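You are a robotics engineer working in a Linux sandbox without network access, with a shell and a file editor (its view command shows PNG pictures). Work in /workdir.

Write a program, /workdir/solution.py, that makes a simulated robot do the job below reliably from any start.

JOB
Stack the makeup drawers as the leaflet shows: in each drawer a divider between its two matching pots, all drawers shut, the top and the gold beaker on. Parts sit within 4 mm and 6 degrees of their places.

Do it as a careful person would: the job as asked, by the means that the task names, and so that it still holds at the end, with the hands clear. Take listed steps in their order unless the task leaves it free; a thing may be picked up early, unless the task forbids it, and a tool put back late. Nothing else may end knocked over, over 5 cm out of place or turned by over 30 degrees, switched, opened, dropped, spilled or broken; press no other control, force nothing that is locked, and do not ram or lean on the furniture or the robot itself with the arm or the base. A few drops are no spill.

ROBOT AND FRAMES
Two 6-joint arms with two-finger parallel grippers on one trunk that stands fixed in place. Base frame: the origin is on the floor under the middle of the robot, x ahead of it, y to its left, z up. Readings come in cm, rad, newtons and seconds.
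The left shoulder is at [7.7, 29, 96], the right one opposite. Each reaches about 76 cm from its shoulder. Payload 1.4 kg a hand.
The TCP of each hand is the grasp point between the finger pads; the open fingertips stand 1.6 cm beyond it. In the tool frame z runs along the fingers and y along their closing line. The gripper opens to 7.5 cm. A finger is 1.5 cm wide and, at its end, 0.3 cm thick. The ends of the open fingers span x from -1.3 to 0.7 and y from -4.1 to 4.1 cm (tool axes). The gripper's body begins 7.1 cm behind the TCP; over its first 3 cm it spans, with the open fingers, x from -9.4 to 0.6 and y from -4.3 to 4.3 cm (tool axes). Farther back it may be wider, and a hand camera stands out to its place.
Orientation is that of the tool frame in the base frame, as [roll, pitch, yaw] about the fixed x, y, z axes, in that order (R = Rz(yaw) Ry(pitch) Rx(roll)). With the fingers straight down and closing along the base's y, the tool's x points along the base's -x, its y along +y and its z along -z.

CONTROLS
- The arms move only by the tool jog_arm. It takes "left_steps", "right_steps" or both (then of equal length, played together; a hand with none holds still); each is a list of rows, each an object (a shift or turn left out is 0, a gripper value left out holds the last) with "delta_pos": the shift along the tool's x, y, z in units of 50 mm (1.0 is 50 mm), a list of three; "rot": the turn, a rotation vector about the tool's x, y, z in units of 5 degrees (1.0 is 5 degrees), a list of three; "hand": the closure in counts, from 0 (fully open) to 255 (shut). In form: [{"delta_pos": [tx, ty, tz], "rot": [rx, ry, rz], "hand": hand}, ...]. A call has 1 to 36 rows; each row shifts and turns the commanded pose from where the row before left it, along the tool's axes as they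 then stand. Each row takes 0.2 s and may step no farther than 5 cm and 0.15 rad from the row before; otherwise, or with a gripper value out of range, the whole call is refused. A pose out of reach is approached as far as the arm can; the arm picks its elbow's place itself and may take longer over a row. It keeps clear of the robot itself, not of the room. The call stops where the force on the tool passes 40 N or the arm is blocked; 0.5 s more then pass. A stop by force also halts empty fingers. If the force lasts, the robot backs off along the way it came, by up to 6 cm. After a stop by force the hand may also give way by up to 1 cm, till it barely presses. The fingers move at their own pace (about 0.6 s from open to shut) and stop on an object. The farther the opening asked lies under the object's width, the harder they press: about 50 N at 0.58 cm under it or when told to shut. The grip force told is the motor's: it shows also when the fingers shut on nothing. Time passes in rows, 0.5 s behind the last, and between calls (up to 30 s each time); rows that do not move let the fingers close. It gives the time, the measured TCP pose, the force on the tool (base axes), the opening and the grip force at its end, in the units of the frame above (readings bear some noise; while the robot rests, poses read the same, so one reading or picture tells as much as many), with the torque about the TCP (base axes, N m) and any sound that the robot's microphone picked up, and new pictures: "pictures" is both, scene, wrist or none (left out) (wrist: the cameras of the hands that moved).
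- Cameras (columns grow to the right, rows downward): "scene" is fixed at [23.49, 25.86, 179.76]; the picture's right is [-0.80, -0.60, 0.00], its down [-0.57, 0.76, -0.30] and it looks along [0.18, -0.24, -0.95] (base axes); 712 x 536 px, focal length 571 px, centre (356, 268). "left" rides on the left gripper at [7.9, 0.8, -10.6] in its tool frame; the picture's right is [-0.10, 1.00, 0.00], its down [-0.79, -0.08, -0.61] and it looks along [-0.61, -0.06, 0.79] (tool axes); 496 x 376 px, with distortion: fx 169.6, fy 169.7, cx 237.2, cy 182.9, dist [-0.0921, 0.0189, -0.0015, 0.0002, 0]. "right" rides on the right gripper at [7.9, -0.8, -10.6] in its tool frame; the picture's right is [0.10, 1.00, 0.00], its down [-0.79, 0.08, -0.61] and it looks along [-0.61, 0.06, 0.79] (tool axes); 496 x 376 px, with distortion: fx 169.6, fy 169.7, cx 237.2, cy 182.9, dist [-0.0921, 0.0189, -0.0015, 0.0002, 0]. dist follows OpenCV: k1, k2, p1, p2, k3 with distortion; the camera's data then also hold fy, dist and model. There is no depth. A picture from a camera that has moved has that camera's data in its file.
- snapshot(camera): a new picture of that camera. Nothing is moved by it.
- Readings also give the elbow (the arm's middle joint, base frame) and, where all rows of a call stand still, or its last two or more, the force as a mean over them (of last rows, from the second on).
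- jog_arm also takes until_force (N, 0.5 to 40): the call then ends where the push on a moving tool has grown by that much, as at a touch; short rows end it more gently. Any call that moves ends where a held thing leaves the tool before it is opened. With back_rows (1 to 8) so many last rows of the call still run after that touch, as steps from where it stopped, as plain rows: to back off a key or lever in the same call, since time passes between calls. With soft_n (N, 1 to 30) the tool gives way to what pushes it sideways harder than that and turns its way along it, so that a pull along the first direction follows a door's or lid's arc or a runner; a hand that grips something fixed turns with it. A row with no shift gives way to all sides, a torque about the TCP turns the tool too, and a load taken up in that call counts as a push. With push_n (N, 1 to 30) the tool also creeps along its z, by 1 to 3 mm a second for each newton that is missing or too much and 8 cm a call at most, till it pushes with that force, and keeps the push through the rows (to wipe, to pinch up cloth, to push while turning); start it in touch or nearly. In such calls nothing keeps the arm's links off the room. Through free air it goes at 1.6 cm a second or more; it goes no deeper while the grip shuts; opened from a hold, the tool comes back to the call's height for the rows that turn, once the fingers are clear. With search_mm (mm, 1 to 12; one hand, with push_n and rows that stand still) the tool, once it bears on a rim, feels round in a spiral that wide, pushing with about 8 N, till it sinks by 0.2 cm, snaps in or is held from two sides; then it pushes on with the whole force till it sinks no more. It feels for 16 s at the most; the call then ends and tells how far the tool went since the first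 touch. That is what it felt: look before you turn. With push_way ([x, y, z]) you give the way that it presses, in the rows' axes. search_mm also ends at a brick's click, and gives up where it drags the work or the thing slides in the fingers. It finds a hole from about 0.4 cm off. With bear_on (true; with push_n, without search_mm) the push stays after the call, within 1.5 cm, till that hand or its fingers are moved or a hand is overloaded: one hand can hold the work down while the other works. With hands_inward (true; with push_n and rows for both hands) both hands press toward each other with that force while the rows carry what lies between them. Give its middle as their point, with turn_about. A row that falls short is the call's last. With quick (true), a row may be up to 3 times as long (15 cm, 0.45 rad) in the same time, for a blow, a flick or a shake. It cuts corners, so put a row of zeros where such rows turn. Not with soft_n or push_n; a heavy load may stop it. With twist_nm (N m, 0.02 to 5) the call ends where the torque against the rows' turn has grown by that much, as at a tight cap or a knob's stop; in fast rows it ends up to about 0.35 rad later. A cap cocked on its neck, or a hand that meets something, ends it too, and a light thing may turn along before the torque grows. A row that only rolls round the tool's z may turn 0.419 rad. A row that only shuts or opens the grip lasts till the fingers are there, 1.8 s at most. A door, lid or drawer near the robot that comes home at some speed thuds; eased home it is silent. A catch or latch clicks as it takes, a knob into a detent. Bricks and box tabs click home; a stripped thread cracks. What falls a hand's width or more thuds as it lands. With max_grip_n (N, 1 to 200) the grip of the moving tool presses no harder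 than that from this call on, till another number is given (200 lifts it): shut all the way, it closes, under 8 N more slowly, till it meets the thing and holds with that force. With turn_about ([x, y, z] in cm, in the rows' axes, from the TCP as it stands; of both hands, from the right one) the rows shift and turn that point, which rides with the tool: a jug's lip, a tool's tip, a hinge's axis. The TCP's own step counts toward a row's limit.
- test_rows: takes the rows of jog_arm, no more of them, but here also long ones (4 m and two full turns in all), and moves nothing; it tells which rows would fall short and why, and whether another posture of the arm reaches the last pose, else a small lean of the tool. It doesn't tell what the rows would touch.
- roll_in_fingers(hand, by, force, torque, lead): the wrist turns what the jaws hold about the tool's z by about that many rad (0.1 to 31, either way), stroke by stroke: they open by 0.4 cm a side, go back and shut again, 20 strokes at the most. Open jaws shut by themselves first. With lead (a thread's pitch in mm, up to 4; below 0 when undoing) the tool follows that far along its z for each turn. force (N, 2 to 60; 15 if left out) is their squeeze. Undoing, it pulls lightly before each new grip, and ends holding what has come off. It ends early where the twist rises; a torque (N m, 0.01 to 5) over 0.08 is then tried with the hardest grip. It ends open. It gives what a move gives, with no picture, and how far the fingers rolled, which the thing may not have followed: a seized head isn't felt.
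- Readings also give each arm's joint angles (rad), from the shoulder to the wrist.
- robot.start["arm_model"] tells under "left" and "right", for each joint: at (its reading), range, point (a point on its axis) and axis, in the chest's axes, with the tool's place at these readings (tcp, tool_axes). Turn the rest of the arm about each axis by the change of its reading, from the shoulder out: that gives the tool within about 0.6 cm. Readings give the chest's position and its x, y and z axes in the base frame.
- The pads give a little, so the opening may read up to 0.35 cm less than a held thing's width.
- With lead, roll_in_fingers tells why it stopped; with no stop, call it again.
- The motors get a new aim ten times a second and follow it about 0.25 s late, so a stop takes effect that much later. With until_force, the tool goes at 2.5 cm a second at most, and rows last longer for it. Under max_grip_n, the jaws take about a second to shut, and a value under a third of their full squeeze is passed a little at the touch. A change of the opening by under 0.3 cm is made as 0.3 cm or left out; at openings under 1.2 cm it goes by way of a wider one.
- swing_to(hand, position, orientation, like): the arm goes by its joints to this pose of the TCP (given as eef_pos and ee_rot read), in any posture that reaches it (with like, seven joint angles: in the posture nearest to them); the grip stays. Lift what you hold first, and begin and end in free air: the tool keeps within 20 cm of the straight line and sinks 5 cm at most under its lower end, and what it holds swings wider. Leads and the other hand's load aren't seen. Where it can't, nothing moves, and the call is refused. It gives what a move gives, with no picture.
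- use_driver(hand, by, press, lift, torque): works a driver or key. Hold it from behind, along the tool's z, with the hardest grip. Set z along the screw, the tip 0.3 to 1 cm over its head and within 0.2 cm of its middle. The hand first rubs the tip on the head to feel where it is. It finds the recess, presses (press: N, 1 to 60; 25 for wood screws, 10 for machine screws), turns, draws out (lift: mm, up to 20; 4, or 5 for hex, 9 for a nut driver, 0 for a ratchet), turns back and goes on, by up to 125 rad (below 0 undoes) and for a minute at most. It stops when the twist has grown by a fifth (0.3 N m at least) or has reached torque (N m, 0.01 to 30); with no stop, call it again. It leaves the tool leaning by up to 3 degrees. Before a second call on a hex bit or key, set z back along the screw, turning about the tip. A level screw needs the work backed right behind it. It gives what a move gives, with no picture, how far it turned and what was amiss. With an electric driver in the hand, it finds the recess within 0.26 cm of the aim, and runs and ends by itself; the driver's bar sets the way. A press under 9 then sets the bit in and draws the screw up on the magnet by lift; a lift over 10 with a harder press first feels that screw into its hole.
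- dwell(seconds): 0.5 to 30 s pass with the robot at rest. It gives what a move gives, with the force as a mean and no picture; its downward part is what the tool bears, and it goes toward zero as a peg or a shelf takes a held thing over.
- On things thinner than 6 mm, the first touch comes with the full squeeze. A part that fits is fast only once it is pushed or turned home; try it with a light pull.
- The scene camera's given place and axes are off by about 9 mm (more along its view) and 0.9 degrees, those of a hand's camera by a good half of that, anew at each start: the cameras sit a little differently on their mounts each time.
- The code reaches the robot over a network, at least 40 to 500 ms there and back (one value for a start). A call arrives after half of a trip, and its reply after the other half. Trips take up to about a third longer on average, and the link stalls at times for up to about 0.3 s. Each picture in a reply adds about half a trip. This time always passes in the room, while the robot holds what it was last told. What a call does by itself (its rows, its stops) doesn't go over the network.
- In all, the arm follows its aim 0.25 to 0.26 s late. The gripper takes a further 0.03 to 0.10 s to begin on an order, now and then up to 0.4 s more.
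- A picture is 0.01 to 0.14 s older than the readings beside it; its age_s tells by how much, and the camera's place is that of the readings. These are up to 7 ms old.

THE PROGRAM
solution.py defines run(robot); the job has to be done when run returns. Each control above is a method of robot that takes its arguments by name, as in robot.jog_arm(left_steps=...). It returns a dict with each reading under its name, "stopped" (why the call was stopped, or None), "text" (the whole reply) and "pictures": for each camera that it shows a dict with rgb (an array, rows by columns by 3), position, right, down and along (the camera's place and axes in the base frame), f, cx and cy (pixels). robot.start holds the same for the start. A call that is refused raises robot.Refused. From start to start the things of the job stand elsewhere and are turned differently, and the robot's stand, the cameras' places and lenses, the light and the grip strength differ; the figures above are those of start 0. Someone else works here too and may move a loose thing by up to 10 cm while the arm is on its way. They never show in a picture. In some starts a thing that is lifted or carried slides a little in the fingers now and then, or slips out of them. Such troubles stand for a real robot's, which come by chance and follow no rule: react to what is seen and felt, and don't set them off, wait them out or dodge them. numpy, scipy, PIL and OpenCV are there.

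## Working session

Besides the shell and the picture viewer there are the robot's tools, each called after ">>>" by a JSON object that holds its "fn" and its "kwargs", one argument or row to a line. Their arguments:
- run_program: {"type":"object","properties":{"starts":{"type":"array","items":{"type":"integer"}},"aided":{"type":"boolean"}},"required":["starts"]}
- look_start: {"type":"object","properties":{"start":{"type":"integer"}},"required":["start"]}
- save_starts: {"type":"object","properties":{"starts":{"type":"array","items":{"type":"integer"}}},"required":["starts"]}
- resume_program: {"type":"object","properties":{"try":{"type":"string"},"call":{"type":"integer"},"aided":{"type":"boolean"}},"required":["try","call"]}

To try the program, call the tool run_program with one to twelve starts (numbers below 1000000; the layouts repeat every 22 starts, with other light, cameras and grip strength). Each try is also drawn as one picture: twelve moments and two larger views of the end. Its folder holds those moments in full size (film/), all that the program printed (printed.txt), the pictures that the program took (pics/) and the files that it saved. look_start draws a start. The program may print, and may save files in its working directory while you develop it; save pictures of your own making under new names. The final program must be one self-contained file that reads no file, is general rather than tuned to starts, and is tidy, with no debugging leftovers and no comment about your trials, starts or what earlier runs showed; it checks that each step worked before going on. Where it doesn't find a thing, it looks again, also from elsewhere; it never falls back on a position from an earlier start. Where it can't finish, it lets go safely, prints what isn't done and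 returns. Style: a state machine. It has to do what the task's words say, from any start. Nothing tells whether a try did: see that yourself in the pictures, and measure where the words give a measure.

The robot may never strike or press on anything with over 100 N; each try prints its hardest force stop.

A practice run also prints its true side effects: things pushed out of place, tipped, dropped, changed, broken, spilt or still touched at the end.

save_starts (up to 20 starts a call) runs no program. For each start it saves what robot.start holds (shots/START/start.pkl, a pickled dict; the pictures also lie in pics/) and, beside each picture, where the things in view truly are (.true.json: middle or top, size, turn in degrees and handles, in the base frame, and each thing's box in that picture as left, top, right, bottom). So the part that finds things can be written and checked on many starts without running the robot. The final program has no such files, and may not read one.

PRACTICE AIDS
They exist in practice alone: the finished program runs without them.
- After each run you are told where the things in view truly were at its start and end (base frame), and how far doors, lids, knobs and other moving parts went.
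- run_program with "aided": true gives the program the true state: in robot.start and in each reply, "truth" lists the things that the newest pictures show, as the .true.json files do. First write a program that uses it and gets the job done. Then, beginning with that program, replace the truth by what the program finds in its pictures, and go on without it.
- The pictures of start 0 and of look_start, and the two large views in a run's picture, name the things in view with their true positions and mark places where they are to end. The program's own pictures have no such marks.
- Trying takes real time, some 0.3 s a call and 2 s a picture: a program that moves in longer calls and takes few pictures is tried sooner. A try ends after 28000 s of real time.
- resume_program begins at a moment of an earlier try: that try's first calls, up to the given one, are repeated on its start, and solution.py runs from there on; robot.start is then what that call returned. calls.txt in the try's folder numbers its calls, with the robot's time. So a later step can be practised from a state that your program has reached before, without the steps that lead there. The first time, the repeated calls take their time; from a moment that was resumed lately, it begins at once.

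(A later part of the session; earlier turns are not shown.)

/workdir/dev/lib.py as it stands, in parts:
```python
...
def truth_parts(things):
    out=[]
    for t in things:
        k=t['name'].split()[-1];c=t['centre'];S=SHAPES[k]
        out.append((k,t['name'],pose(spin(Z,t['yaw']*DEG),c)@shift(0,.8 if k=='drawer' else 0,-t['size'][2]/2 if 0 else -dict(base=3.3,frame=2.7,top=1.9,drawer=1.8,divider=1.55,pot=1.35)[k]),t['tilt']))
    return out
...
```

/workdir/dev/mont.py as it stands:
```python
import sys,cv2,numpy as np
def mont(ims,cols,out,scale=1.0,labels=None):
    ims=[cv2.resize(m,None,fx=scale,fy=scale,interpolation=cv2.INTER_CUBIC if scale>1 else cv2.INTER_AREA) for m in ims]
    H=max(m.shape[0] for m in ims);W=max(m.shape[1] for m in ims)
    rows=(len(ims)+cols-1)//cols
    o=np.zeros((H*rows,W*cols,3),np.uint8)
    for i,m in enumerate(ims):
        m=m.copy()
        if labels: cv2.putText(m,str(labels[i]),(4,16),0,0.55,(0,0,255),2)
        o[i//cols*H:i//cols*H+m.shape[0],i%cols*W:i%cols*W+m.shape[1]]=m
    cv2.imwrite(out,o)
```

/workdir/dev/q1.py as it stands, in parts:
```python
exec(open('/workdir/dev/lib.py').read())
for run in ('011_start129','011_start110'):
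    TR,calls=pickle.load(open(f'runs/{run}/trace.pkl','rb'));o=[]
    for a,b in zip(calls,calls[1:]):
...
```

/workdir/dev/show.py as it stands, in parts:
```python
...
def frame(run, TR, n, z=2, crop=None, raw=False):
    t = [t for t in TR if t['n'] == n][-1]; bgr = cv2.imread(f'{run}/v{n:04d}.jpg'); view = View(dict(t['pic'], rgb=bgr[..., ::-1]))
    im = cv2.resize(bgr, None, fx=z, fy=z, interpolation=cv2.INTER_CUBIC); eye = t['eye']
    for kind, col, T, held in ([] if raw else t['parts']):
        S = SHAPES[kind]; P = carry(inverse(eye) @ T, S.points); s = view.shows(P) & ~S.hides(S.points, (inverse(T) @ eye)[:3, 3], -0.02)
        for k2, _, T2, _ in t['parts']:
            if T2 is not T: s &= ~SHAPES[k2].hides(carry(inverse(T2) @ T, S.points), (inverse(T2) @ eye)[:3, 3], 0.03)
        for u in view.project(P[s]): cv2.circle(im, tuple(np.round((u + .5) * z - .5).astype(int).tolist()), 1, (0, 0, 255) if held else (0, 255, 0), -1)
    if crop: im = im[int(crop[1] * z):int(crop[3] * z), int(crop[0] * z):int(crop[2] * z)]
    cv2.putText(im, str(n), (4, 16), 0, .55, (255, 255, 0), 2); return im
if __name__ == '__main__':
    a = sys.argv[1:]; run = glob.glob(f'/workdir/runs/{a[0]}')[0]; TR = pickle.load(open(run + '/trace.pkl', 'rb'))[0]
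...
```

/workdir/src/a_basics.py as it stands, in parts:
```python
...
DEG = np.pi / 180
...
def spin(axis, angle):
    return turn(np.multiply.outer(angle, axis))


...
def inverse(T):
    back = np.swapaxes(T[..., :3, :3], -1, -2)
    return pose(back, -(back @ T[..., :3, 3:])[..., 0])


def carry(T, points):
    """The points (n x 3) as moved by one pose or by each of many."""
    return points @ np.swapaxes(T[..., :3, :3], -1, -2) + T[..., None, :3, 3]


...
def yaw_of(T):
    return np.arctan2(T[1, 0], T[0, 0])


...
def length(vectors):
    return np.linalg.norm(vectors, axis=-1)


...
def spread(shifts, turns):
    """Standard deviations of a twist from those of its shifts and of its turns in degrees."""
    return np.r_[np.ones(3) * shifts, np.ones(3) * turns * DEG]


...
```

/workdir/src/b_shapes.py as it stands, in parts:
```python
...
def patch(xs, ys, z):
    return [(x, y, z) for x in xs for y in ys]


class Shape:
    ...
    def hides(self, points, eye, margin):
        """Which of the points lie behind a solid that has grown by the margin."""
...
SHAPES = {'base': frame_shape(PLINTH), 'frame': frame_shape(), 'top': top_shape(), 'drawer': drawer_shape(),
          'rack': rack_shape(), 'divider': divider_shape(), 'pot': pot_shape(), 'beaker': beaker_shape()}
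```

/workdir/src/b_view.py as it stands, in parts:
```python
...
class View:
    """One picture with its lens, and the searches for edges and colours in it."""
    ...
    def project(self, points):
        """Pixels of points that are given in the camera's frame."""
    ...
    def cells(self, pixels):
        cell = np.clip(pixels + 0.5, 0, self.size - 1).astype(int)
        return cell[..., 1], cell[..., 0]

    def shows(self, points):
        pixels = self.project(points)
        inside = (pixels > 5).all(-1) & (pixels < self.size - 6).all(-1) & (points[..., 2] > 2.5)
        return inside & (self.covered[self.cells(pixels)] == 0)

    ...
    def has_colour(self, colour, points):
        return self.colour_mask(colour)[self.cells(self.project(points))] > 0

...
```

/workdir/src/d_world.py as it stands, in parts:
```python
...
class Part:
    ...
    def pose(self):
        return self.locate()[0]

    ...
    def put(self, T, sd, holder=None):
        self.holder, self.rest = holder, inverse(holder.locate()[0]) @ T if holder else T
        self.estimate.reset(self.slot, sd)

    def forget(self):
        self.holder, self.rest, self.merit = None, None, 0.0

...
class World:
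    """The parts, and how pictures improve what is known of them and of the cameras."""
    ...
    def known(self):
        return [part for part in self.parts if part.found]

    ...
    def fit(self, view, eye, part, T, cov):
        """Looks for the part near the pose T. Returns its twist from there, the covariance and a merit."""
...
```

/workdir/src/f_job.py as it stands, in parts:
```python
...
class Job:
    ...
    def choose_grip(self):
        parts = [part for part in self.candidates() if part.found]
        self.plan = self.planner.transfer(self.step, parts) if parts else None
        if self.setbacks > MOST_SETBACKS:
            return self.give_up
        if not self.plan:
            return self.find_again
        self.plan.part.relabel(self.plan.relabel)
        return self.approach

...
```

View /workdir/tmp/s.png

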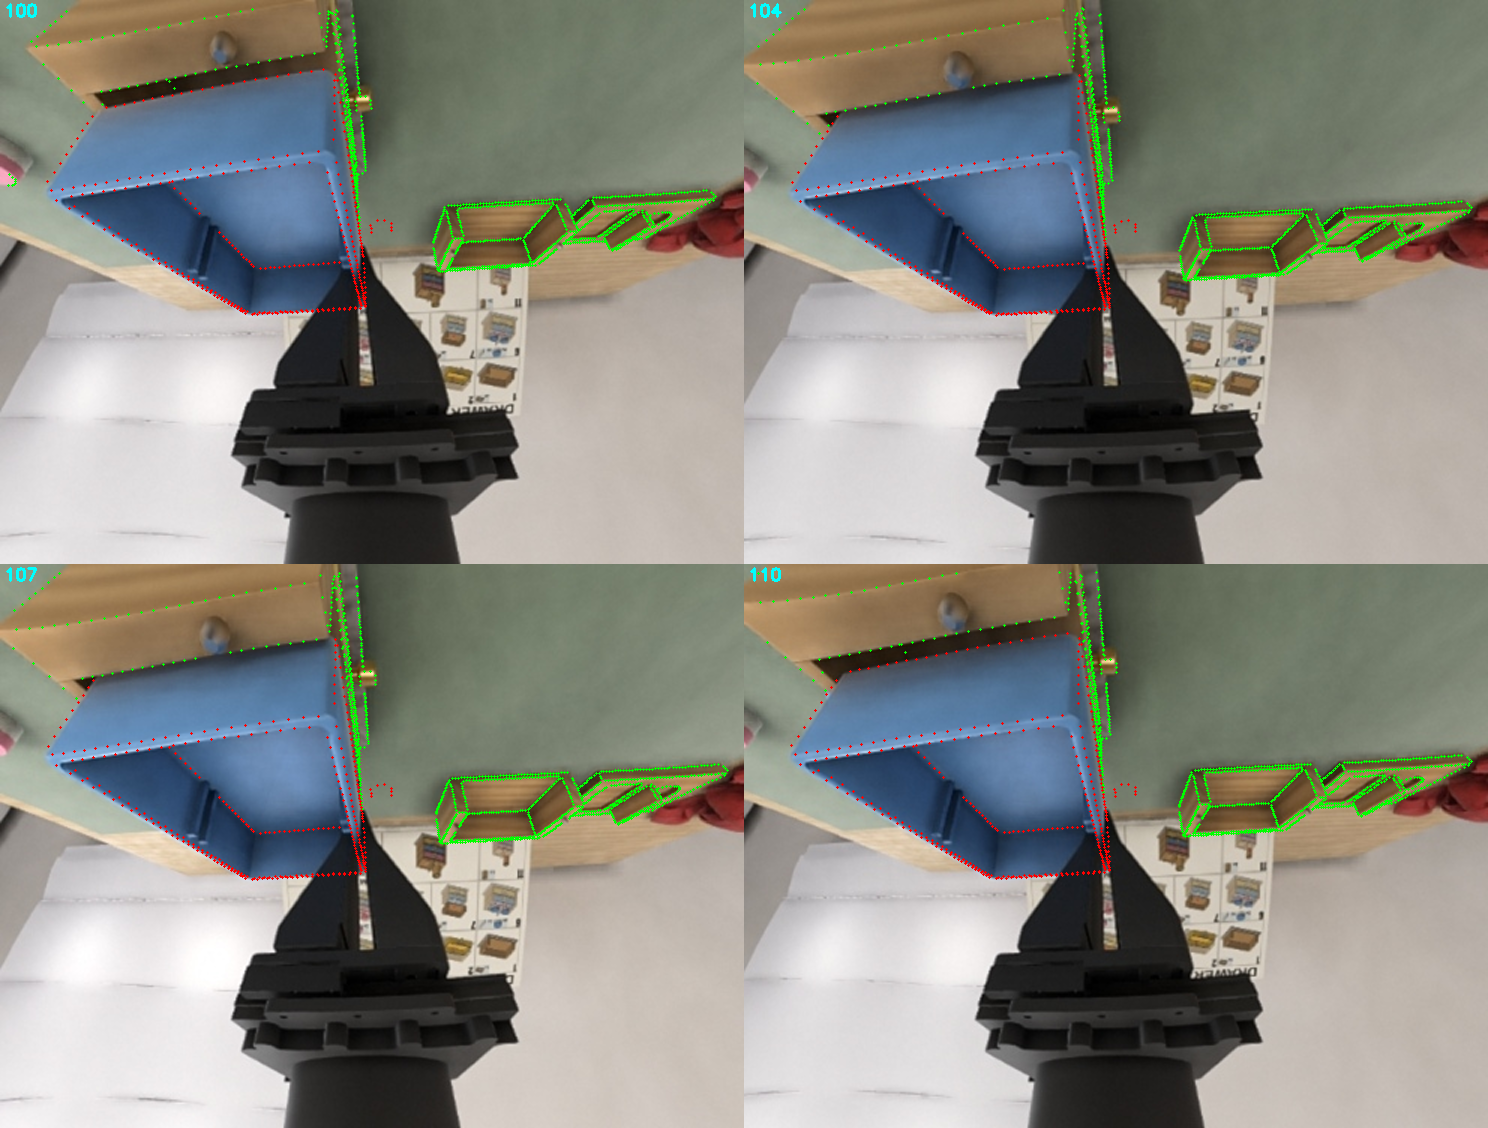

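```bash
cd /workdir && cat > dev/k1.py <<'EOF'
exec(open('/workdir/dev/lib.py').read())
out=[]
for run in sorted(glob.glob('/workdir/runs/01[12]*')):
    TR=pickle.load(open(run+'/trace.pkl','rb'))[0]
    for t in TR:
        if not t['truth'] or t['tag'] not in('survey','approach','grasp'): continue
        tp=[x for x in truth_parts(t['truth']) if x[0]=='drawer']
        for kind,col,T,held in t['parts']:
            if kind!='drawer' or T[2,3]>75.5 or not tp or length(T[:3,3]-t['eye'][:3,3])>36: continue
            k,n,G,tl=min(tp,key=lambda x:length(x[2][:3,3]-T[:3,3]))
            if length(G[:3,3]-T[:3,3])>4: continue
            ok=G[:3,0]@T[:3,0]>0
            out.append((run,t['n'],col,T if ok else T@pose(spin(Z,np.pi)),ok))
pickle.dump(out,open('/workdir/tmp/knobs.pkl','wb'));print(len(out),np.mean([o[4] for o in out]))
import random;random.seed(1);ims=[];TRs={}
for run,n,col,T,ok in random.sample(out,len(out)):
    TR=TRs.setdefault(run,None) or pickle.load(open(run+'/trace.pkl','rb'))[0];TRs[run]=TR
    t=[t for t in TR if t['n']==n][-1];v=View(dict(t['pic'],rgb=cv2.imread(f'{run}/v{n:04d}.jpg')[...,::-1]))
    v.covered=np.unpackbits(t['covered']).reshape(v.covered.shape)
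    P=np.array([[0,-5,1.6]]);C=carry(inverse(t['eye'])@T,P)
    if not v.shows(C)[0]: continue
    hid=SHAPES['drawer'].hides(P+[0,0,.6],(inverse(T)@t['eye'])[:3,3],0)[0]
    u=v.project(C)[0];r=max(8,int(1.8*v.focal[0]/C[0,2]));im=cv2.resize(cv2.getRectSubPix(np.clip(v.image,0,255).astype(np.uint8)[...,::-1].copy(),(2*r,2*r),tuple(u)),(96,96),interpolation=cv2.INTER_CUBIC)
    cv2.putText(im,f"{length(C[0]):.0f}{'h'*int(hid)}{'' if ok else '!'}",(2,12),0,.45,(255,255,255),1);ims.append(im)
    if len(ims)==84:break
cv2.imwrite('/workdir/tmp/s.png',np.vstack([np.hstack(ims[i:i+12]) for i in range(0,84,12)]))
EOF
python dev/k1.py
```

```text
Traceback (most recent call last):
  File "/workdir/dev/k1.py", line 7, in <module>
    tp=[x for x in truth_parts(t['truth']) if x[0]=='drawer']
                   ~~~~~~~~~~~^^^^^^^^^^^^
  File "<string>", line 10, in truth_parts
KeyError: 'beaker'
```

View /workdir/tmp/s.png

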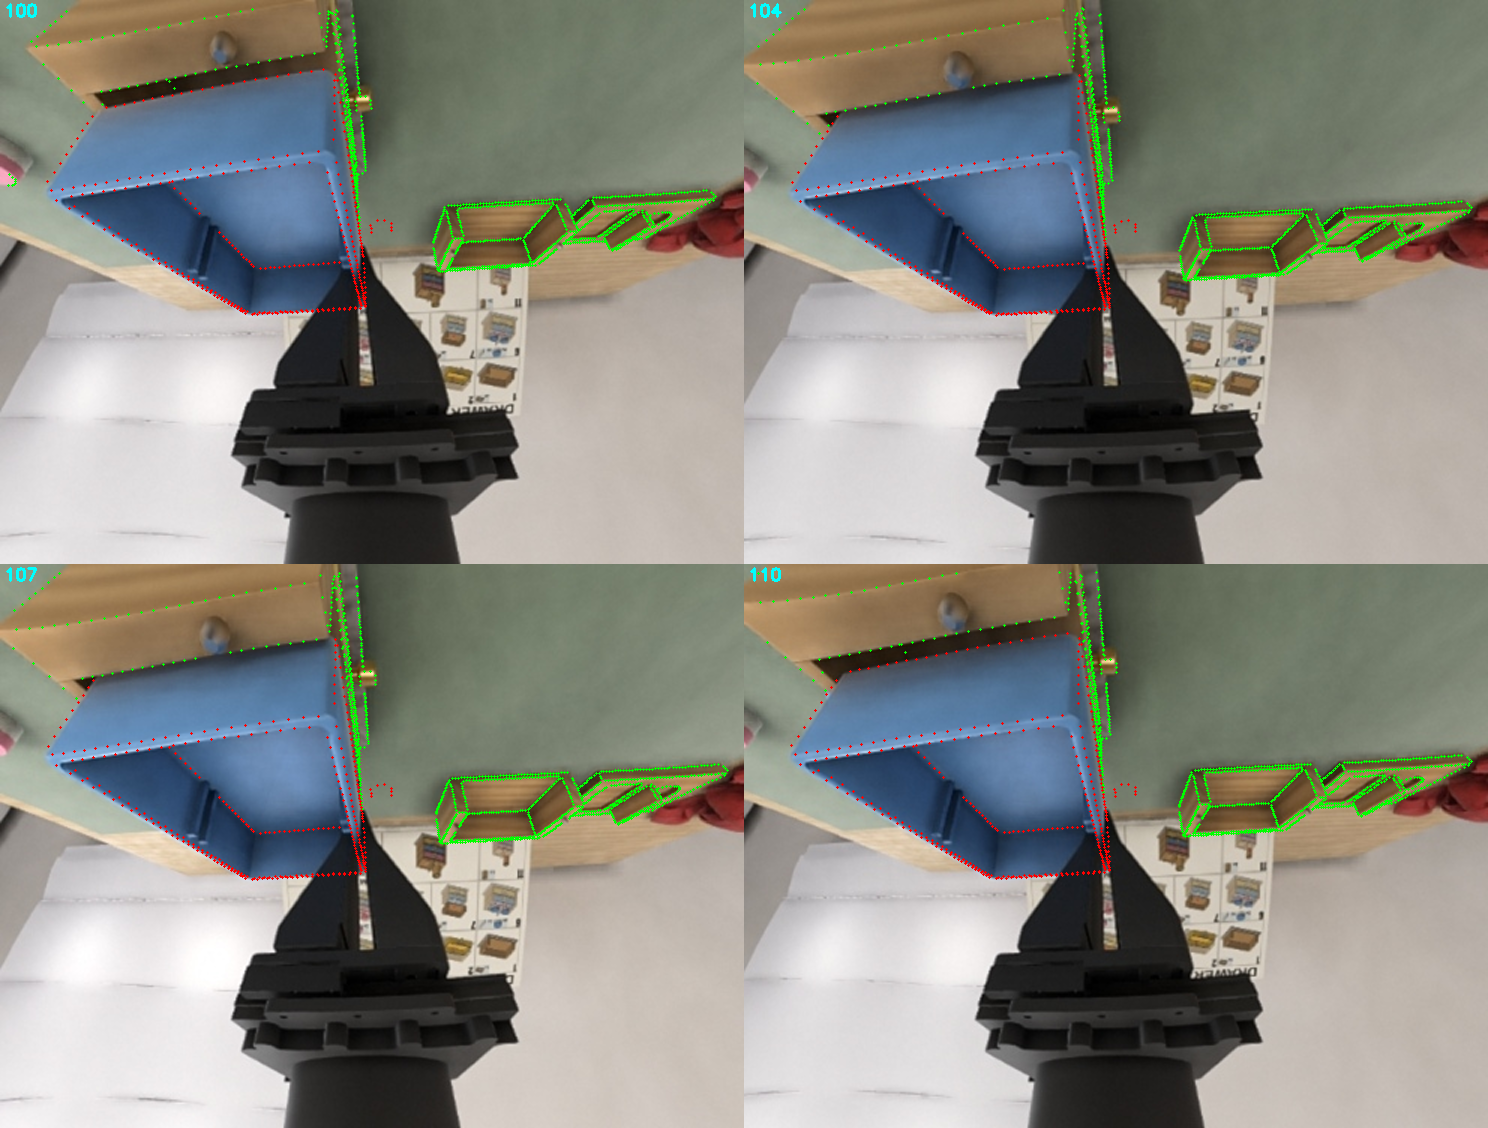

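```bash
cd /workdir && sed -i "s/divider=1.55,pot=1.35)\[k\]/divider=1.55,pot=1.35,beaker=3.5,rack=.6)[k]/" dev/lib.py && python dev/k1.py
```

```text
Traceback (most recent call last):
  File "/workdir/dev/k1.py", line 7, in <module>
    tp=[x for x in truth_parts(t['truth']) if x[0]=='drawer']
                   ~~~~~~~~~~~^^^^^^^^^^^^
  File "<string>", line 9, in truth_parts
KeyError: 't-shirt'
```

```bash
cd /workdir && python - <<'EOF'
s=open('dev/lib.py').read()
s=s.replace("c=t['centre'];S=SHAPES[k]","c=t['centre']\n        if k not in SHAPES: continue")
open('dev/lib.py','w').write(s)
EOF
python dev/k1.py
```

```text
311 0.8971061093247589
```

View /workdir/tmp/s.png

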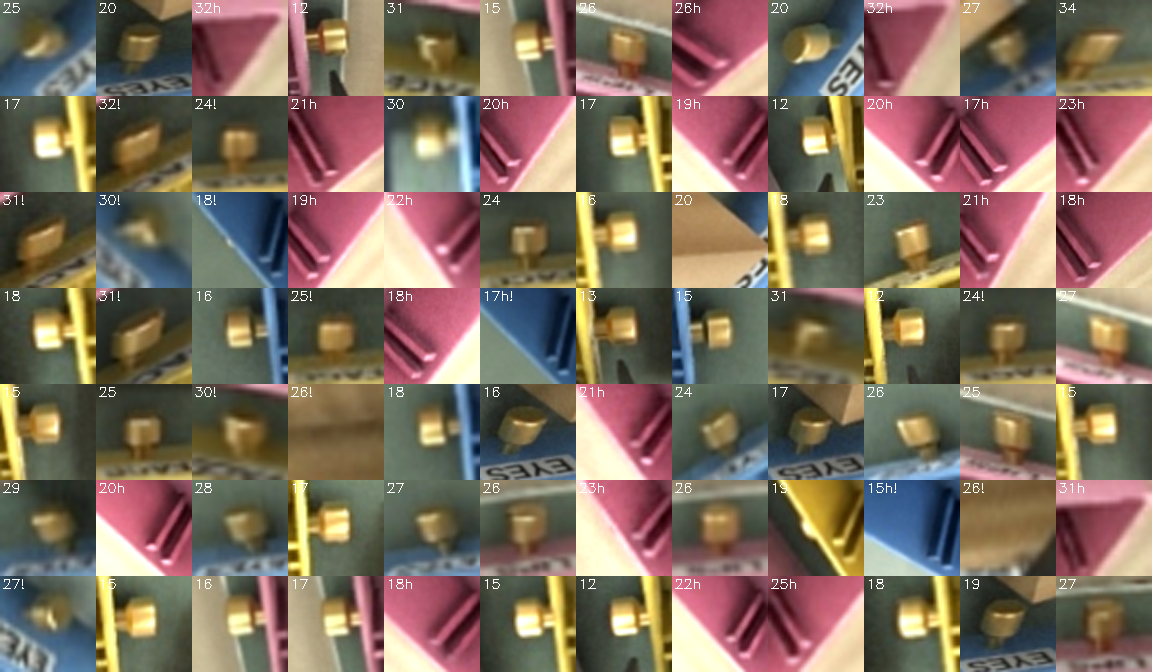

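```bash
cd /workdir && cat > dev/k2.py <<'EOF'
exec(open('/workdir/dev/lib.py').read())
out=pickle.load(open('/workdir/tmp/knobs.pkl','rb'));res=[];last=None
KN=np.array([patch(x+np.array([-.25,0,.25]),(-5.2,-5,-4.8),1.65) for x in (0,-1.3,1.3)])
for run,n,col,T,ok in out:
    if run!=last: TR=pickle.load(open(run+'/trace.pkl','rb'))[0];last=run
    t=[t for t in TR if t['n']==n][-1];v=View(dict(t['pic'],rgb=cv2.imread(f'{run}/v{n:04d}.jpg')[...,::-1]))
    v.covered=np.unpackbits(t['covered']).reshape(v.covered.shape);eye=t['eye']
    for end in (0,1):
        G=T@pose(spin(Z,np.pi*end));P=KN.reshape(-1,3);C=carry(inverse(eye)@G,P)
        S=SHAPES['drawer'];keep=S.solids;S.solids=keep[:-1]
        seen=v.shows(C)&~S.hides(P,(inverse(G)@eye)[:3,3],0.1);S.solids=keep
        for k2,_,T2,_ in t['parts']:
            if length(T2[:3,3]-T[:3,3])>1: seen&=~SHAPES[k2].hides(carry(inverse(T2)@G,P),(inverse(T2)@eye)[:3,3],0.1)
        if not seen.all(): continue
        L=np.log(v.image[v.cells(v.project(C))].reshape(3,-1,3).mean(1)+12);L=L-0.7*L.mean(1,keepdims=True)
        res.append((end,length(L[1:]-L[0]).min(),v.has_colour('brass',C[:9]).mean(),((L[0]-L[1:])@[1,0,-1]).min(),length(C[0]),col,run[-3:],n))
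for e in (0,1):
    r=[x for x in res if x[0]==e];a=np.array([x[1:4] for x in r]);print(e,len(r),np.percentile(a,[0,2,10,50,90,98,100],axis=0).T)
    for x in sorted(r,key=lambda x:x[1]*(1-2*e))[:8]: print('  ',np.array(x[1:5]),x[5:])
EOF
python dev/k2.py
```

```text
0 100 [[ 0.23  0.29  0.34  0.48  0.58  0.82  0.88]
 [ 0.    0.22  0.33  1.    1.    1.    1.  ]
 [-0.28 -0.26  0.09  0.4   0.67  0.9   0.99]]
   [ 0.23  1.    0.13 30.03] ('yellow', '114', 4)
   [ 0.26  1.    0.06 30.84] ('yellow', '113', 12)
   [ 0.29  1.   -0.05 33.71] ('yellow', '113', 10)
   [ 0.3   1.    0.06 21.09] ('pink', '129', 83)
   [ 0.3   0.33 -0.28 30.11] ('blue', '129', 28)
   [ 0.3   0.33 -0.27 30.01] ('blue', '129', 28)
   [ 0.31  1.    0.1  21.13] ('pink', '129', 86)
   [ 0.33  1.    0.11 30.91] ('yellow', '129', 12)
1 43 [[ 0.    0.01  0.01  0.02  0.02  0.03  0.04]
 [ 0.    0.    0.    0.    0.    0.    0.  ]
 [-0.14 -0.11 -0.05 -0.01  0.    0.02  0.02]]
   [ 0.04  0.   -0.05 12.92] ('pink', '111', 30)
   [ 0.03  0.   -0.04 24.51] ('pink', '115', 10)
   [ 0.03  0.   -0.02 15.02] ('pink', '113', 32)
   [ 0.03  0.   -0.02 15.84] ('pink', '110', 26)
   [ 0.02  0.   -0.01 13.53] ('pink', '129', 30)
   [ 0.02  0.   -0.05 16.29] ('pink', '129', 33)
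   [ 0.02  0.   -0.02 18.47] ('pink', '129', 28)
   [ 0.02  0.    0.02 14.96] ('pink', '115', 33)
```

```bash
cd /workdir && sed -n 1,10p runs/012_start113/log.txt | cut -c1-150; grep -n "APPROACH white" runs/012_start113/log.txt; ls runs/012_start113/pics | head -8; python - <<'EOF'
exec(open('/workdir/dev/lib.py').read())
run='/workdir/runs/012_start113'
TR=pickle.load(open(run+'/trace.pkl','rb'))[0]
for t in TR[:10]: print(t['n'],[(k,T[:2,3],round(yaw_of(T)/DEG)) for k,c,T,h in t['parts'] if k=='rack'],[x['centre'] for x in t['truth'] if 'divider' in x['name']])
f=sorted(glob.glob(run+'/pics/*scene.png'))[0];a=cv2.imread(f)
b=[cv2.imread(f'{run}/v{n:04d}.jpg') for n in (7,8)]
im=np.zeros((752,712+496,3),np.uint8);im[:536,:712]=a;im[:376,712:]=b[0];im[376:,712:]=b[1];cv2.imwrite('/workdir/tmp/s.png',im)
EOF
```

```text
 #4 survey l w7.51 Fz-1 off-0.1 | fr53 fr50
 #5 survey l w7.51 Fz0 off-0.3 | fr50 fr70 po67 po69 po66 po62
 #7 survey r w7.51 Fz0 off-0.0 | be54
 #8 survey r w7.51 Fz-0 off0.1 | po66 be52 po69 po67 po60 po63 po65
 #10 survey l w7.51 Fz2 off0.1 | fr55 dr59 ba52 dr52 dr54
 #11 survey l w7.51 Fz1 off0.0 | fr49 ra33 fr31 po63
 #12 survey l w7.51 Fz-1 off-0.0 | fr63 dr54 dr50 dr52
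 #14 survey r w7.51 Fz-0 off0.2 | be56 po70 po66
 #15 survey r w7.51 Fz-0 off0.0 | po68 be54 po68 po69
 #16 survey r w7.51 Fz0 off-0.1 | 
31:APPROACH white divider at 2 cm left at [22.1  18.46 74.9 ] yaw -80 grip [ 0.   -0.58  3.11] tilt 10 cost 0.1 spot None
44:APPROACH white divider at 2 cm left at [22.33 17.91 74.91] yaw -80 grip [ 0.   -0.58  3.11] tilt 10 cost 0.1 spot None
000_left.json
000_left.png
000_right.json
000_right.png
000_scene.json
000_scene.png
001_left.json
001_left.png
4 [('rack', array([21.85, 14.71]), 90)] [[55.4, 1.8, 76.7], [55.4, -2.2, 76.7], [55.5, -6.2, 76.7]]
5 [('rack', array([21.87, 14.76]), 90)] [[55.4, 1.8, 76.7], [55.4, -2.2, 76.7], [55.5, -6.2, 76.7]]
7 [('rack', array([21.78, 14.77]), 90)] [[55.4, 1.8, 76.7], [55.4, -2.2, 76.7], [55.5, -6.2, 76.7]]
8 [('rack', array([21.66, 14.77]), 90)] [[55.4, 1.8, 76.7], [55.4, -2.2, 76.7], [55.5, -6.2, 76.7]]
10 [('rack', array([21.64, 14.73]), 90)] [[55.4, 1.8, 76.7], [55.4, -2.2, 76.7], [55.5, -6.2, 76.7]]
11 [('rack', array([21.62, 14.28]), 90)] [[55.4, 1.8, 76.7], [55.4, -2.2, 76.7], [55.5, -6.2, 76.7]]
12 [('rack', array([21.58, 14.28]), 90)] [[55.4, 1.8, 76.7], [55.4, -2.2, 76.7], [55.5, -6.2, 76.7]]
14 [('rack', array([21.52, 14.4 ]), 89)] [[55.4, 1.8, 76.7], [55.4, -2.2, 76.7], [55.5, -6.2, 76.7]]
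15 [('rack', array([21.5, 14.4]), 89)] [[55.4, 1.8, 76.7], [55.4, -2.2, 76.7], [55.5, -6.2, 76.7]]
16 [('rack', array([21.5, 14.4]), 89)] [[55.4, 1.8, 76.7], [55.4, -2.2, 76.7], [55.5, -6.2, 76.7]]
```

View /workdir/tmp/s.png

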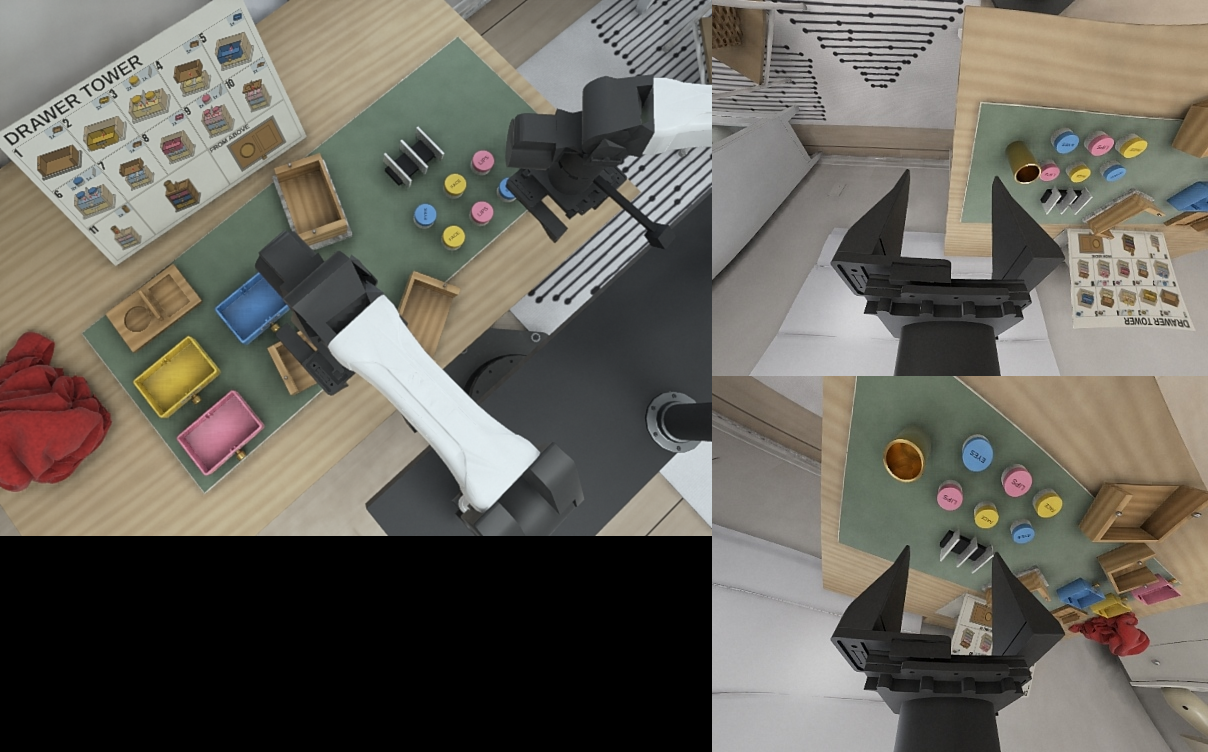

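```bash
cd /workdir && tail -16 runs/012_start111/log.txt | cut -c1-190; echo; grep -A22 "APPROACH white divider at 11" runs/012_start114/log.txt | head -22 | cut -c1-170; python - <<'EOF'
import pickle,numpy as np
TR,C=pickle.load(open('/workdir/runs/012_start111/trace.pkl','rb'))
for n,name,k,r in C[-9:]: print(n,[(x,len(v)) for x,v in k.items() if 'steps' in x],[round(r.get(s+'_width',-1),2) for s in('left','right')],r.get('left_eef_pos'),r.get('left_contact_force'))
EOF
```

```text
 #126 line_up l w0.35 Fz20 off3.7 P@g -3.3 -77.3 30.3/62.1 -19.0 65.7 TRUE -3.5 -104.1 30.5 46 t62 | dr*48 ba20 fr25
 #129 line_up l w0.35 Fz21 off4.0 P@g -3.2 -77.5 29.8/61.9 -18.6 65.7 TRUE -2.5 -104.2 30.5 46 t62 | dr*47 ba20 fr21
 #132 line_up l w0.35 Fz22 off4.3 P@g -2.4 -77.9 30.2/62.2 -17.9 65.2 TRUE -1.6 -104.4 30.5 45 t62 | dr*49 ba21 fr26
 #133 enter l w0.38 Fz27 off6.1 P@g -3.7 -74.7 29.8/62.2 -18.2 65.3 TRUE -2.5 -103.3 29.5 45 t61 | dr*46 ba18 fr26
 #134 back_ou l w0.38 Fz19 off-7.0 P@g -6.2 -84.1 35.0/80.1 -19.9 82.0 hand 32.6 72.3 -31.8/79.1 2.9 158.6 TRUE -1.4 -115.4 30.5 55 t75 | dr*42 ba20 fr26
GIVE_UP 
RECOVER 
FIND_DROPPED 
 #137 find_dr l w7.38 Fz21 off-6.8 | ba2 fr2
APPROACH yellow drawer at 2 cm right at [25.3   9.97 74.43] yaw -157 grip [ 3.15 -3.75  2.92] tilt 10 cost 0.8 spot None
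   STOPPED stopped in row 5 (left hand): the force on the tool passed its limit at 40 N (the readings are from after the stop); the commanded pose is now the measured one
RECOVER 
 #140 recover l w7.21 Fz-1 off-6.7 P@g -161.5 -169.7 -19.0/1.8 -3.6 -68.6 TRUE -17.9 -108.9 15.5 -55 t90 | ba11 fr3 dr*32
GIVE_UP 
FINISH 
end cpu 37 site (array([42., -6.]), -90)

APPROACH white divider at 11 cm right at [ 51.01 -17.09  75.17] yaw 90 grip [-0.    0.68  3.01] tilt 19 cost 0.1 spot None
 #162 approac r w2.02 Fz1 off-0.2 T@g -1.0 -0.4 55.3/-0.1 -0.3 0.3 | fr34 di*56
 #163 approac r w2.02 Fz2 off0.2 T@g -1.1 -0.0 33.3/0.2 0.4 0.1 | di*51
 #164 grasp r w2.02 Fz1 off0.4 T@g -0.2 -0.5 1.4/0.3 0.0 0.3 | di*38
 #166 grasp r w0.33 Fz-1 off-0.8 P@g -117.8 155.1 -75.8/1.9 0.3 -90.4 hand -0.6 0.0 -0.8/0.3 0.2 0.1 TRUE -117.0 153.0 -76.3 89 t1 | di*54
 #167 bring r w0.33 Fz3 off-0.4 P@g 0.3 -4.3 63.5/-4.3 0.1 -0.3 hand -0.6 0.1 -0.9/0.4 0.4 0.0 TRUE 1.0 0.0 64.7 0 t6 | dr43 di*48 fr27
 #168 line_up r w0.33 Fz-0 off0.1 P@g -0.1 -3.5 41.6/-4.0 0.0 -0.1 TRUE 1.0 1.0 43.7 0 t6 | dr44 di*53 fr27
 #169 line_up r w0.33 Fz-2 off-0.3 P@g 0.8 -2.1 41.3/-3.8 -0.1 0.3 TRUE 2.0 2.0 42.7 1 t6 | dr45 di*53 fr27
 #170 enter r w0.33 Fz-1 off0.0 P@g -1.4 -1.7 19.9/-0.7 -0.1 0.2 TRUE 0.0 1.0 21.7 0 t2 | dr42 fr26 di*49
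 #171 seat r w0.33 Fz1 off0.4 P@g -1.9 -2.4 0.6/-0.8 -0.0 0.2 TRUE 0.0 0.0 2.7 0 t2 | dr40 fr25
 #173 release r w1.53 Fz-1 off-0.7 P@g -1.8 -2.6 0.7/-0.8 -0.5 0.3 TRUE 0.0 0.0 0.7 0 t0 | dr42 fr29 di*55
APPROACH white divider at 11 cm left at [39.06 -1.9  86.23] yaw -179 grip [ 0.   -0.68  3.01] tilt 19 cost 0.1 spot None
 #175 approac l w1.36 Fz-1 off-0.2 T@g -0.3 -0.7 53.4/0.1 -0.2 0.4 | dr43 di*63
 #176 approac l w1.36 Fz1 off-0.3 T@g -1.0 -0.6 32.8/-0.1 0.1 -0.1 | dr43 di*59
 #177 grasp l w1.36 Fz0 off0.3 T@g -0.0 0.6 -0.4/-0.0 -0.3 -0.1 | dr41 di*52
 #179 grasp l w0.32 Fz2 off0.2 P@g -2.3 -4.4 34.6/-1.2 -0.8 0.3 hand 1.1 0.0 -0.7/-0.3 0.2 -0.1 TRUE -1.0 1.0 35.7 0 t1 | dr42 di*52
 #180 bring l w0.32 Fz1 off-0.5 P@g -0.8 -1.6 61.2/-4.2 -0.6 0.0 hand 1.3 0.0 -0.9/-0.2 0.2 -0.0 TRUE 1.0 4.0 61.7 0 t3 | dr58 di*50
 #181 line_up l w0.32 Fz1 off-0.4 P@g -0.5 -2.0 41.2/-4.4 0.1 -0.0 TRUE 1.0 3.0 41.7 0 t3 | dr54 di*55
 #182 enter l w0.32 Fz6 off0.7 P@g -0.6 -0.3 31.0/0.3 0.8 0.1 TRUE 1.0 4.0 31.7 0 t2 | dr56 di*50
 #183 back_ou l w0.32 Fz-0 off0.0 P@g -0.3 -1.3 44.0/0.3 0.7 0.1 hand 1.8 0.0 -1.3/-0.2 0.8 -0.0 TRUE 2.0 3.0 44.7 0 t2 | dr55 di*50
 #184 line_up l w0.32 Fz-1 off0.1 P@g 0.8 -0.8 42.0/-3.8 0.3 -0.3 TRUE 3.0 5.0 42.7 0 t2 | dr55 di*52
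 #185 line_up l w0.32 Fz-1 off0.1 P@g 0.9 -1.0 41.3/-3.9 0.1 -0.1 TRUE 3.0 5.0 41.7 0 t2 | dr55 di*53
134 [('left_steps', 34)] [0.38, 2.27] [29.7, -2.21, 81.16] [-3.0, 1.0, 18.9]
135 [('left_steps', 36)] [0.45, 2.27] [29.46, -2.57, 80.52] [-6.6, 11.6, 21.6]
136 [('left_steps', 4)] [0.59, 2.27] [30.28, -2.22, 80.09] [-4.7, -2.1, 23.1]
137 [('left_steps', 30)] [7.38, 2.27] [29.67, 0.2, 78.31] [0.5, 0.0, 20.8]
138 [('left_steps', 36)] [7.38, 2.27] [29.66, 0.2, 78.31] [2.0, -1.1, 19.6]
139 [('left_steps', 15)] [7.21, 2.27] [29.85, 0.83, 78.94] [0.7, -3.6, -2.1]
140 [('left_steps', 10)] [7.21, 2.27] [29.79, 0.69, 78.72] [-0.7, 0.8, -0.7]
141 [('left_steps', 36)] [7.21, 2.27] [29.79, 0.69, 78.72] [0.6, 0.3, 0.4]
142 [('left_steps', 15)] [7.21, 2.27] [29.79, 0.68, 78.72] [-0.4, 0.7, -0.2]
```

```bash
cd /workdir && python dev/show.py '012_start114' 168 181 130,0,370,230 z3; grep -B13 "APPROACH white divider at 11 cm right" runs/012_start114/log.txt | cut -c1-170
```

```text
 #147 release l w2.26 Fz-1 off0.0 P@g -0.3 -0.5 0.1/-0.2 0.2 0.2 TRUE 0.0 0.0 0.0 0 t0 | fr*55 fr59
APPROACH pink drawer at 11 cm left at [35.17 35.4  74.79] yaw -90 grip [-1.82 -3.75  2.81] tilt 19 cost 0.4 spot None
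 #148 approac l w1.86 Fz-1 off0.1 T@g 1.4 -1.2 55.7/-0.0 0.0 -0.1 | dr*52
 #149 approac l w1.86 Fz1 off0.3 T@g -0.3 -0.3 34.2/-0.1 0.0 -0.2 | dr*49
 #150 grasp l w1.86 Fz0 off0.2 T@g 0.1 -0.9 -0.4/0.0 -0.0 -0.1 | dr*40
 #152 grasp l w0.26 Fz-2 off-0.3 P@g 34.9 -372.8 -78.1/0.4 -0.6 90.0 hand -0.2 0.4 -0.1/0.8 0.3 -0.2 TRUE 36.0 -372.8 -76.5 -90 t1 | dr*48
 #153 bring l w0.26 Fz-3 off-0.5 P@g -0.9 -4.7 66.8/-0.5 -0.2 0.1 hand -0.4 0.5 0.3/0.6 0.2 -0.1 TRUE 0.0 -4.8 69.5 0 t1 | dr*47 fr46
 #154 line_up l w0.26 Fz-0 off-0.7 P@g 0.9 -5.7 44.6/-0.5 -0.3 0.1 TRUE 2.0 -4.8 46.5 0 t1 | dr*48 fr43
 #155 line_up l w0.26 Fz-1 off-0.7 P@g -0.2 -3.4 47.3/-0.0 -0.0 0.0 TRUE 1.0 -2.8 48.5 0 t1 | dr*47 fr44
 #156 enter l w0.26 Fz-1 off-0.6 P@g -0.4 -3.9 28.7/0.1 0.5 -0.1 TRUE 1.0 -2.8 30.5 0 t1 | dr*42 fr42 fr31
 #157 seat l w0.26 Fz1 off0.1 P@g 0.3 -2.5 0.3/0.6 -0.3 -0.0 TRUE 1.0 -2.8 0.5 0 t0 | fr21 dr*47
 #158 seat l w0.26 Fz-1 off-0.0 P@g 0.2 0.6 0.9/0.0 0.3 0.0 TRUE 1.0 0.2 1.5 0 t1 | fr21 dr*46
 #160 release l w1.36 Fz-1 off-0.6 P@g 0.7 -0.1 0.9/-0.9 -0.1 0.0 TRUE 1.0 0.2 0.5 0 t0 | fr54 dr*57
APPROACH white divider at 11 cm right at [ 51.01 -17.09  75.17] yaw 90 grip [-0.    0.68  3.01] tilt 19 cost 0.1 spot None
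```

View /workdir/tmp/s.png

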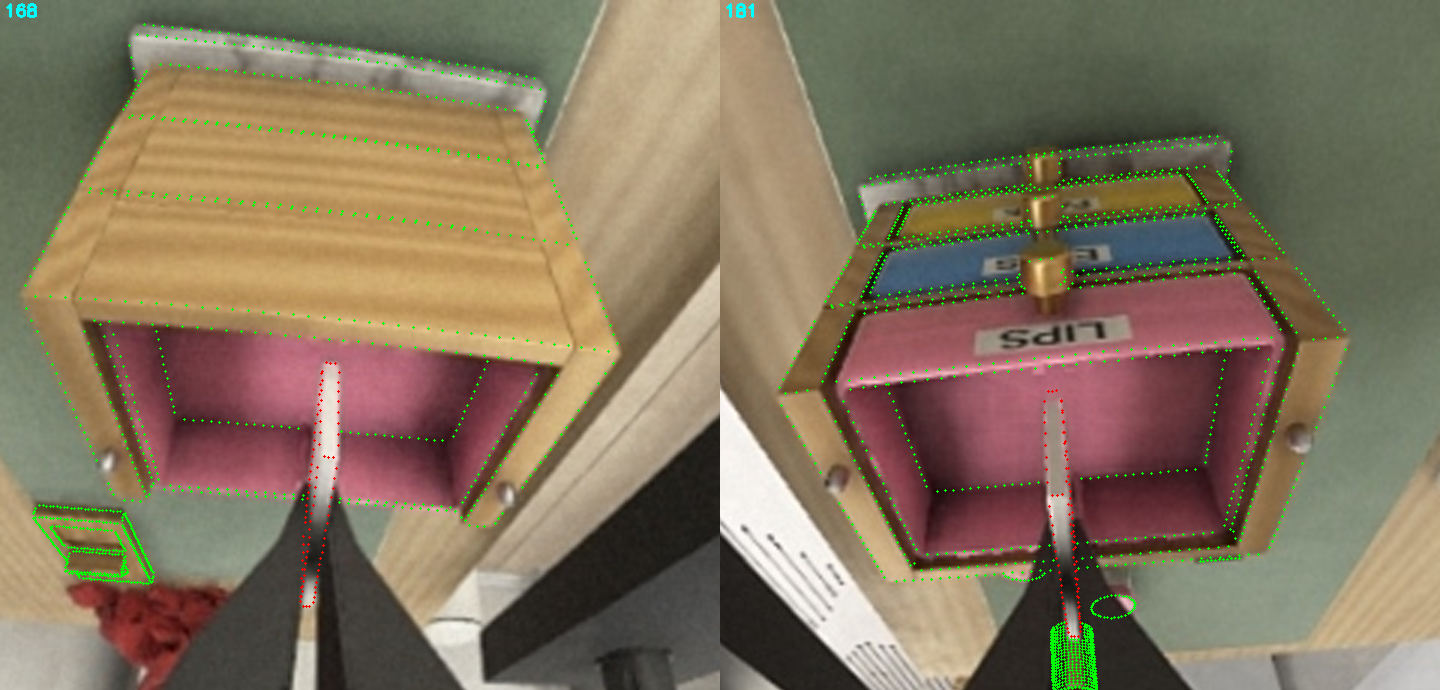

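```bash
cd /workdir && cat > dev/k3.py <<'EOF'
exec(open('/workdir/dev/lib.py').read())
class R: start=pickle.load(open('/workdir/shots/0/start.pkl','rb'))
w=World(R);res={}
def load(w,t):
    for p in w.parts: p.forget()
    for k,c,T,h in t['parts']:
        p=next(p for p in w.parts if (p.kind,p.colour)==(k,c) and not p.found);p.put(T,np.zeros(6))
if __name__=='__main__':
  for run in sorted(glob.glob('/workdir/runs/01[12]*')):
    TR=pickle.load(open(run+'/trace.pkl','rb'))[0]
    for t in TR:
        if not t['truth'] or t['tag'] not in('survey','approach'): continue
        load(w,t);v=None;eye=t['eye']
        for p in w.known():
            tp=[x for x in truth_parts(t['truth']) if x[0]==p.kind];T=p.pose
            if p.kind not in('top','frame','base') or T[2,3]>75.5 or not tp or length(T[:3,3]-eye[:3,3])>30 or (p.kind=='base' and t['n']>22): continue
            k,n,G,tl=min(tp,key=lambda x:length(x[2][:3,3]-T[:3,3]))
            if length(G[:3,3]-T[:3,3])>4: continue
            ok=G[:3,0]@T[:3,0]>0
            if v is None: v=View(dict(t['pic'],rgb=cv2.imread(f"{run}/v{t['n']:04d}.jpg")[...,::-1]));v.covered=np.unpackbits(t['covered']).reshape(v.covered.shape)
            m=[w.fit(v,eye,p,T@pose(spin(Z,np.pi*(e==ok))),np.diag(spread(.1,1)**2)) for e in (0,1)]
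            if None not in m: res.setdefault(p.kind,[]).append((m[0][2],m[0][2]-m[1][2],ok,length(T[:3,3]-eye[:3,3])))
  for k,a in res.items(): a=np.array(a);print(k,len(a),a[:,2].mean(),np.percentile(a[:,:2],[0,2,10,50,90],axis=0).T)
EOF
python dev/k3.py
```

```text
frame 52 1.0 [[ 0.23  0.3   0.5   0.54  0.63]
 [-0.04 -0.04  0.01  0.16  0.25]]
base 18 1.0 [[0.35 0.35 0.37 0.57 0.63]
 [0.08 0.09 0.13 0.15 0.23]]
top 24 1.0 [[0.48 0.48 0.49 0.53 0.58]
 [0.08 0.08 0.09 0.11 0.13]]
```

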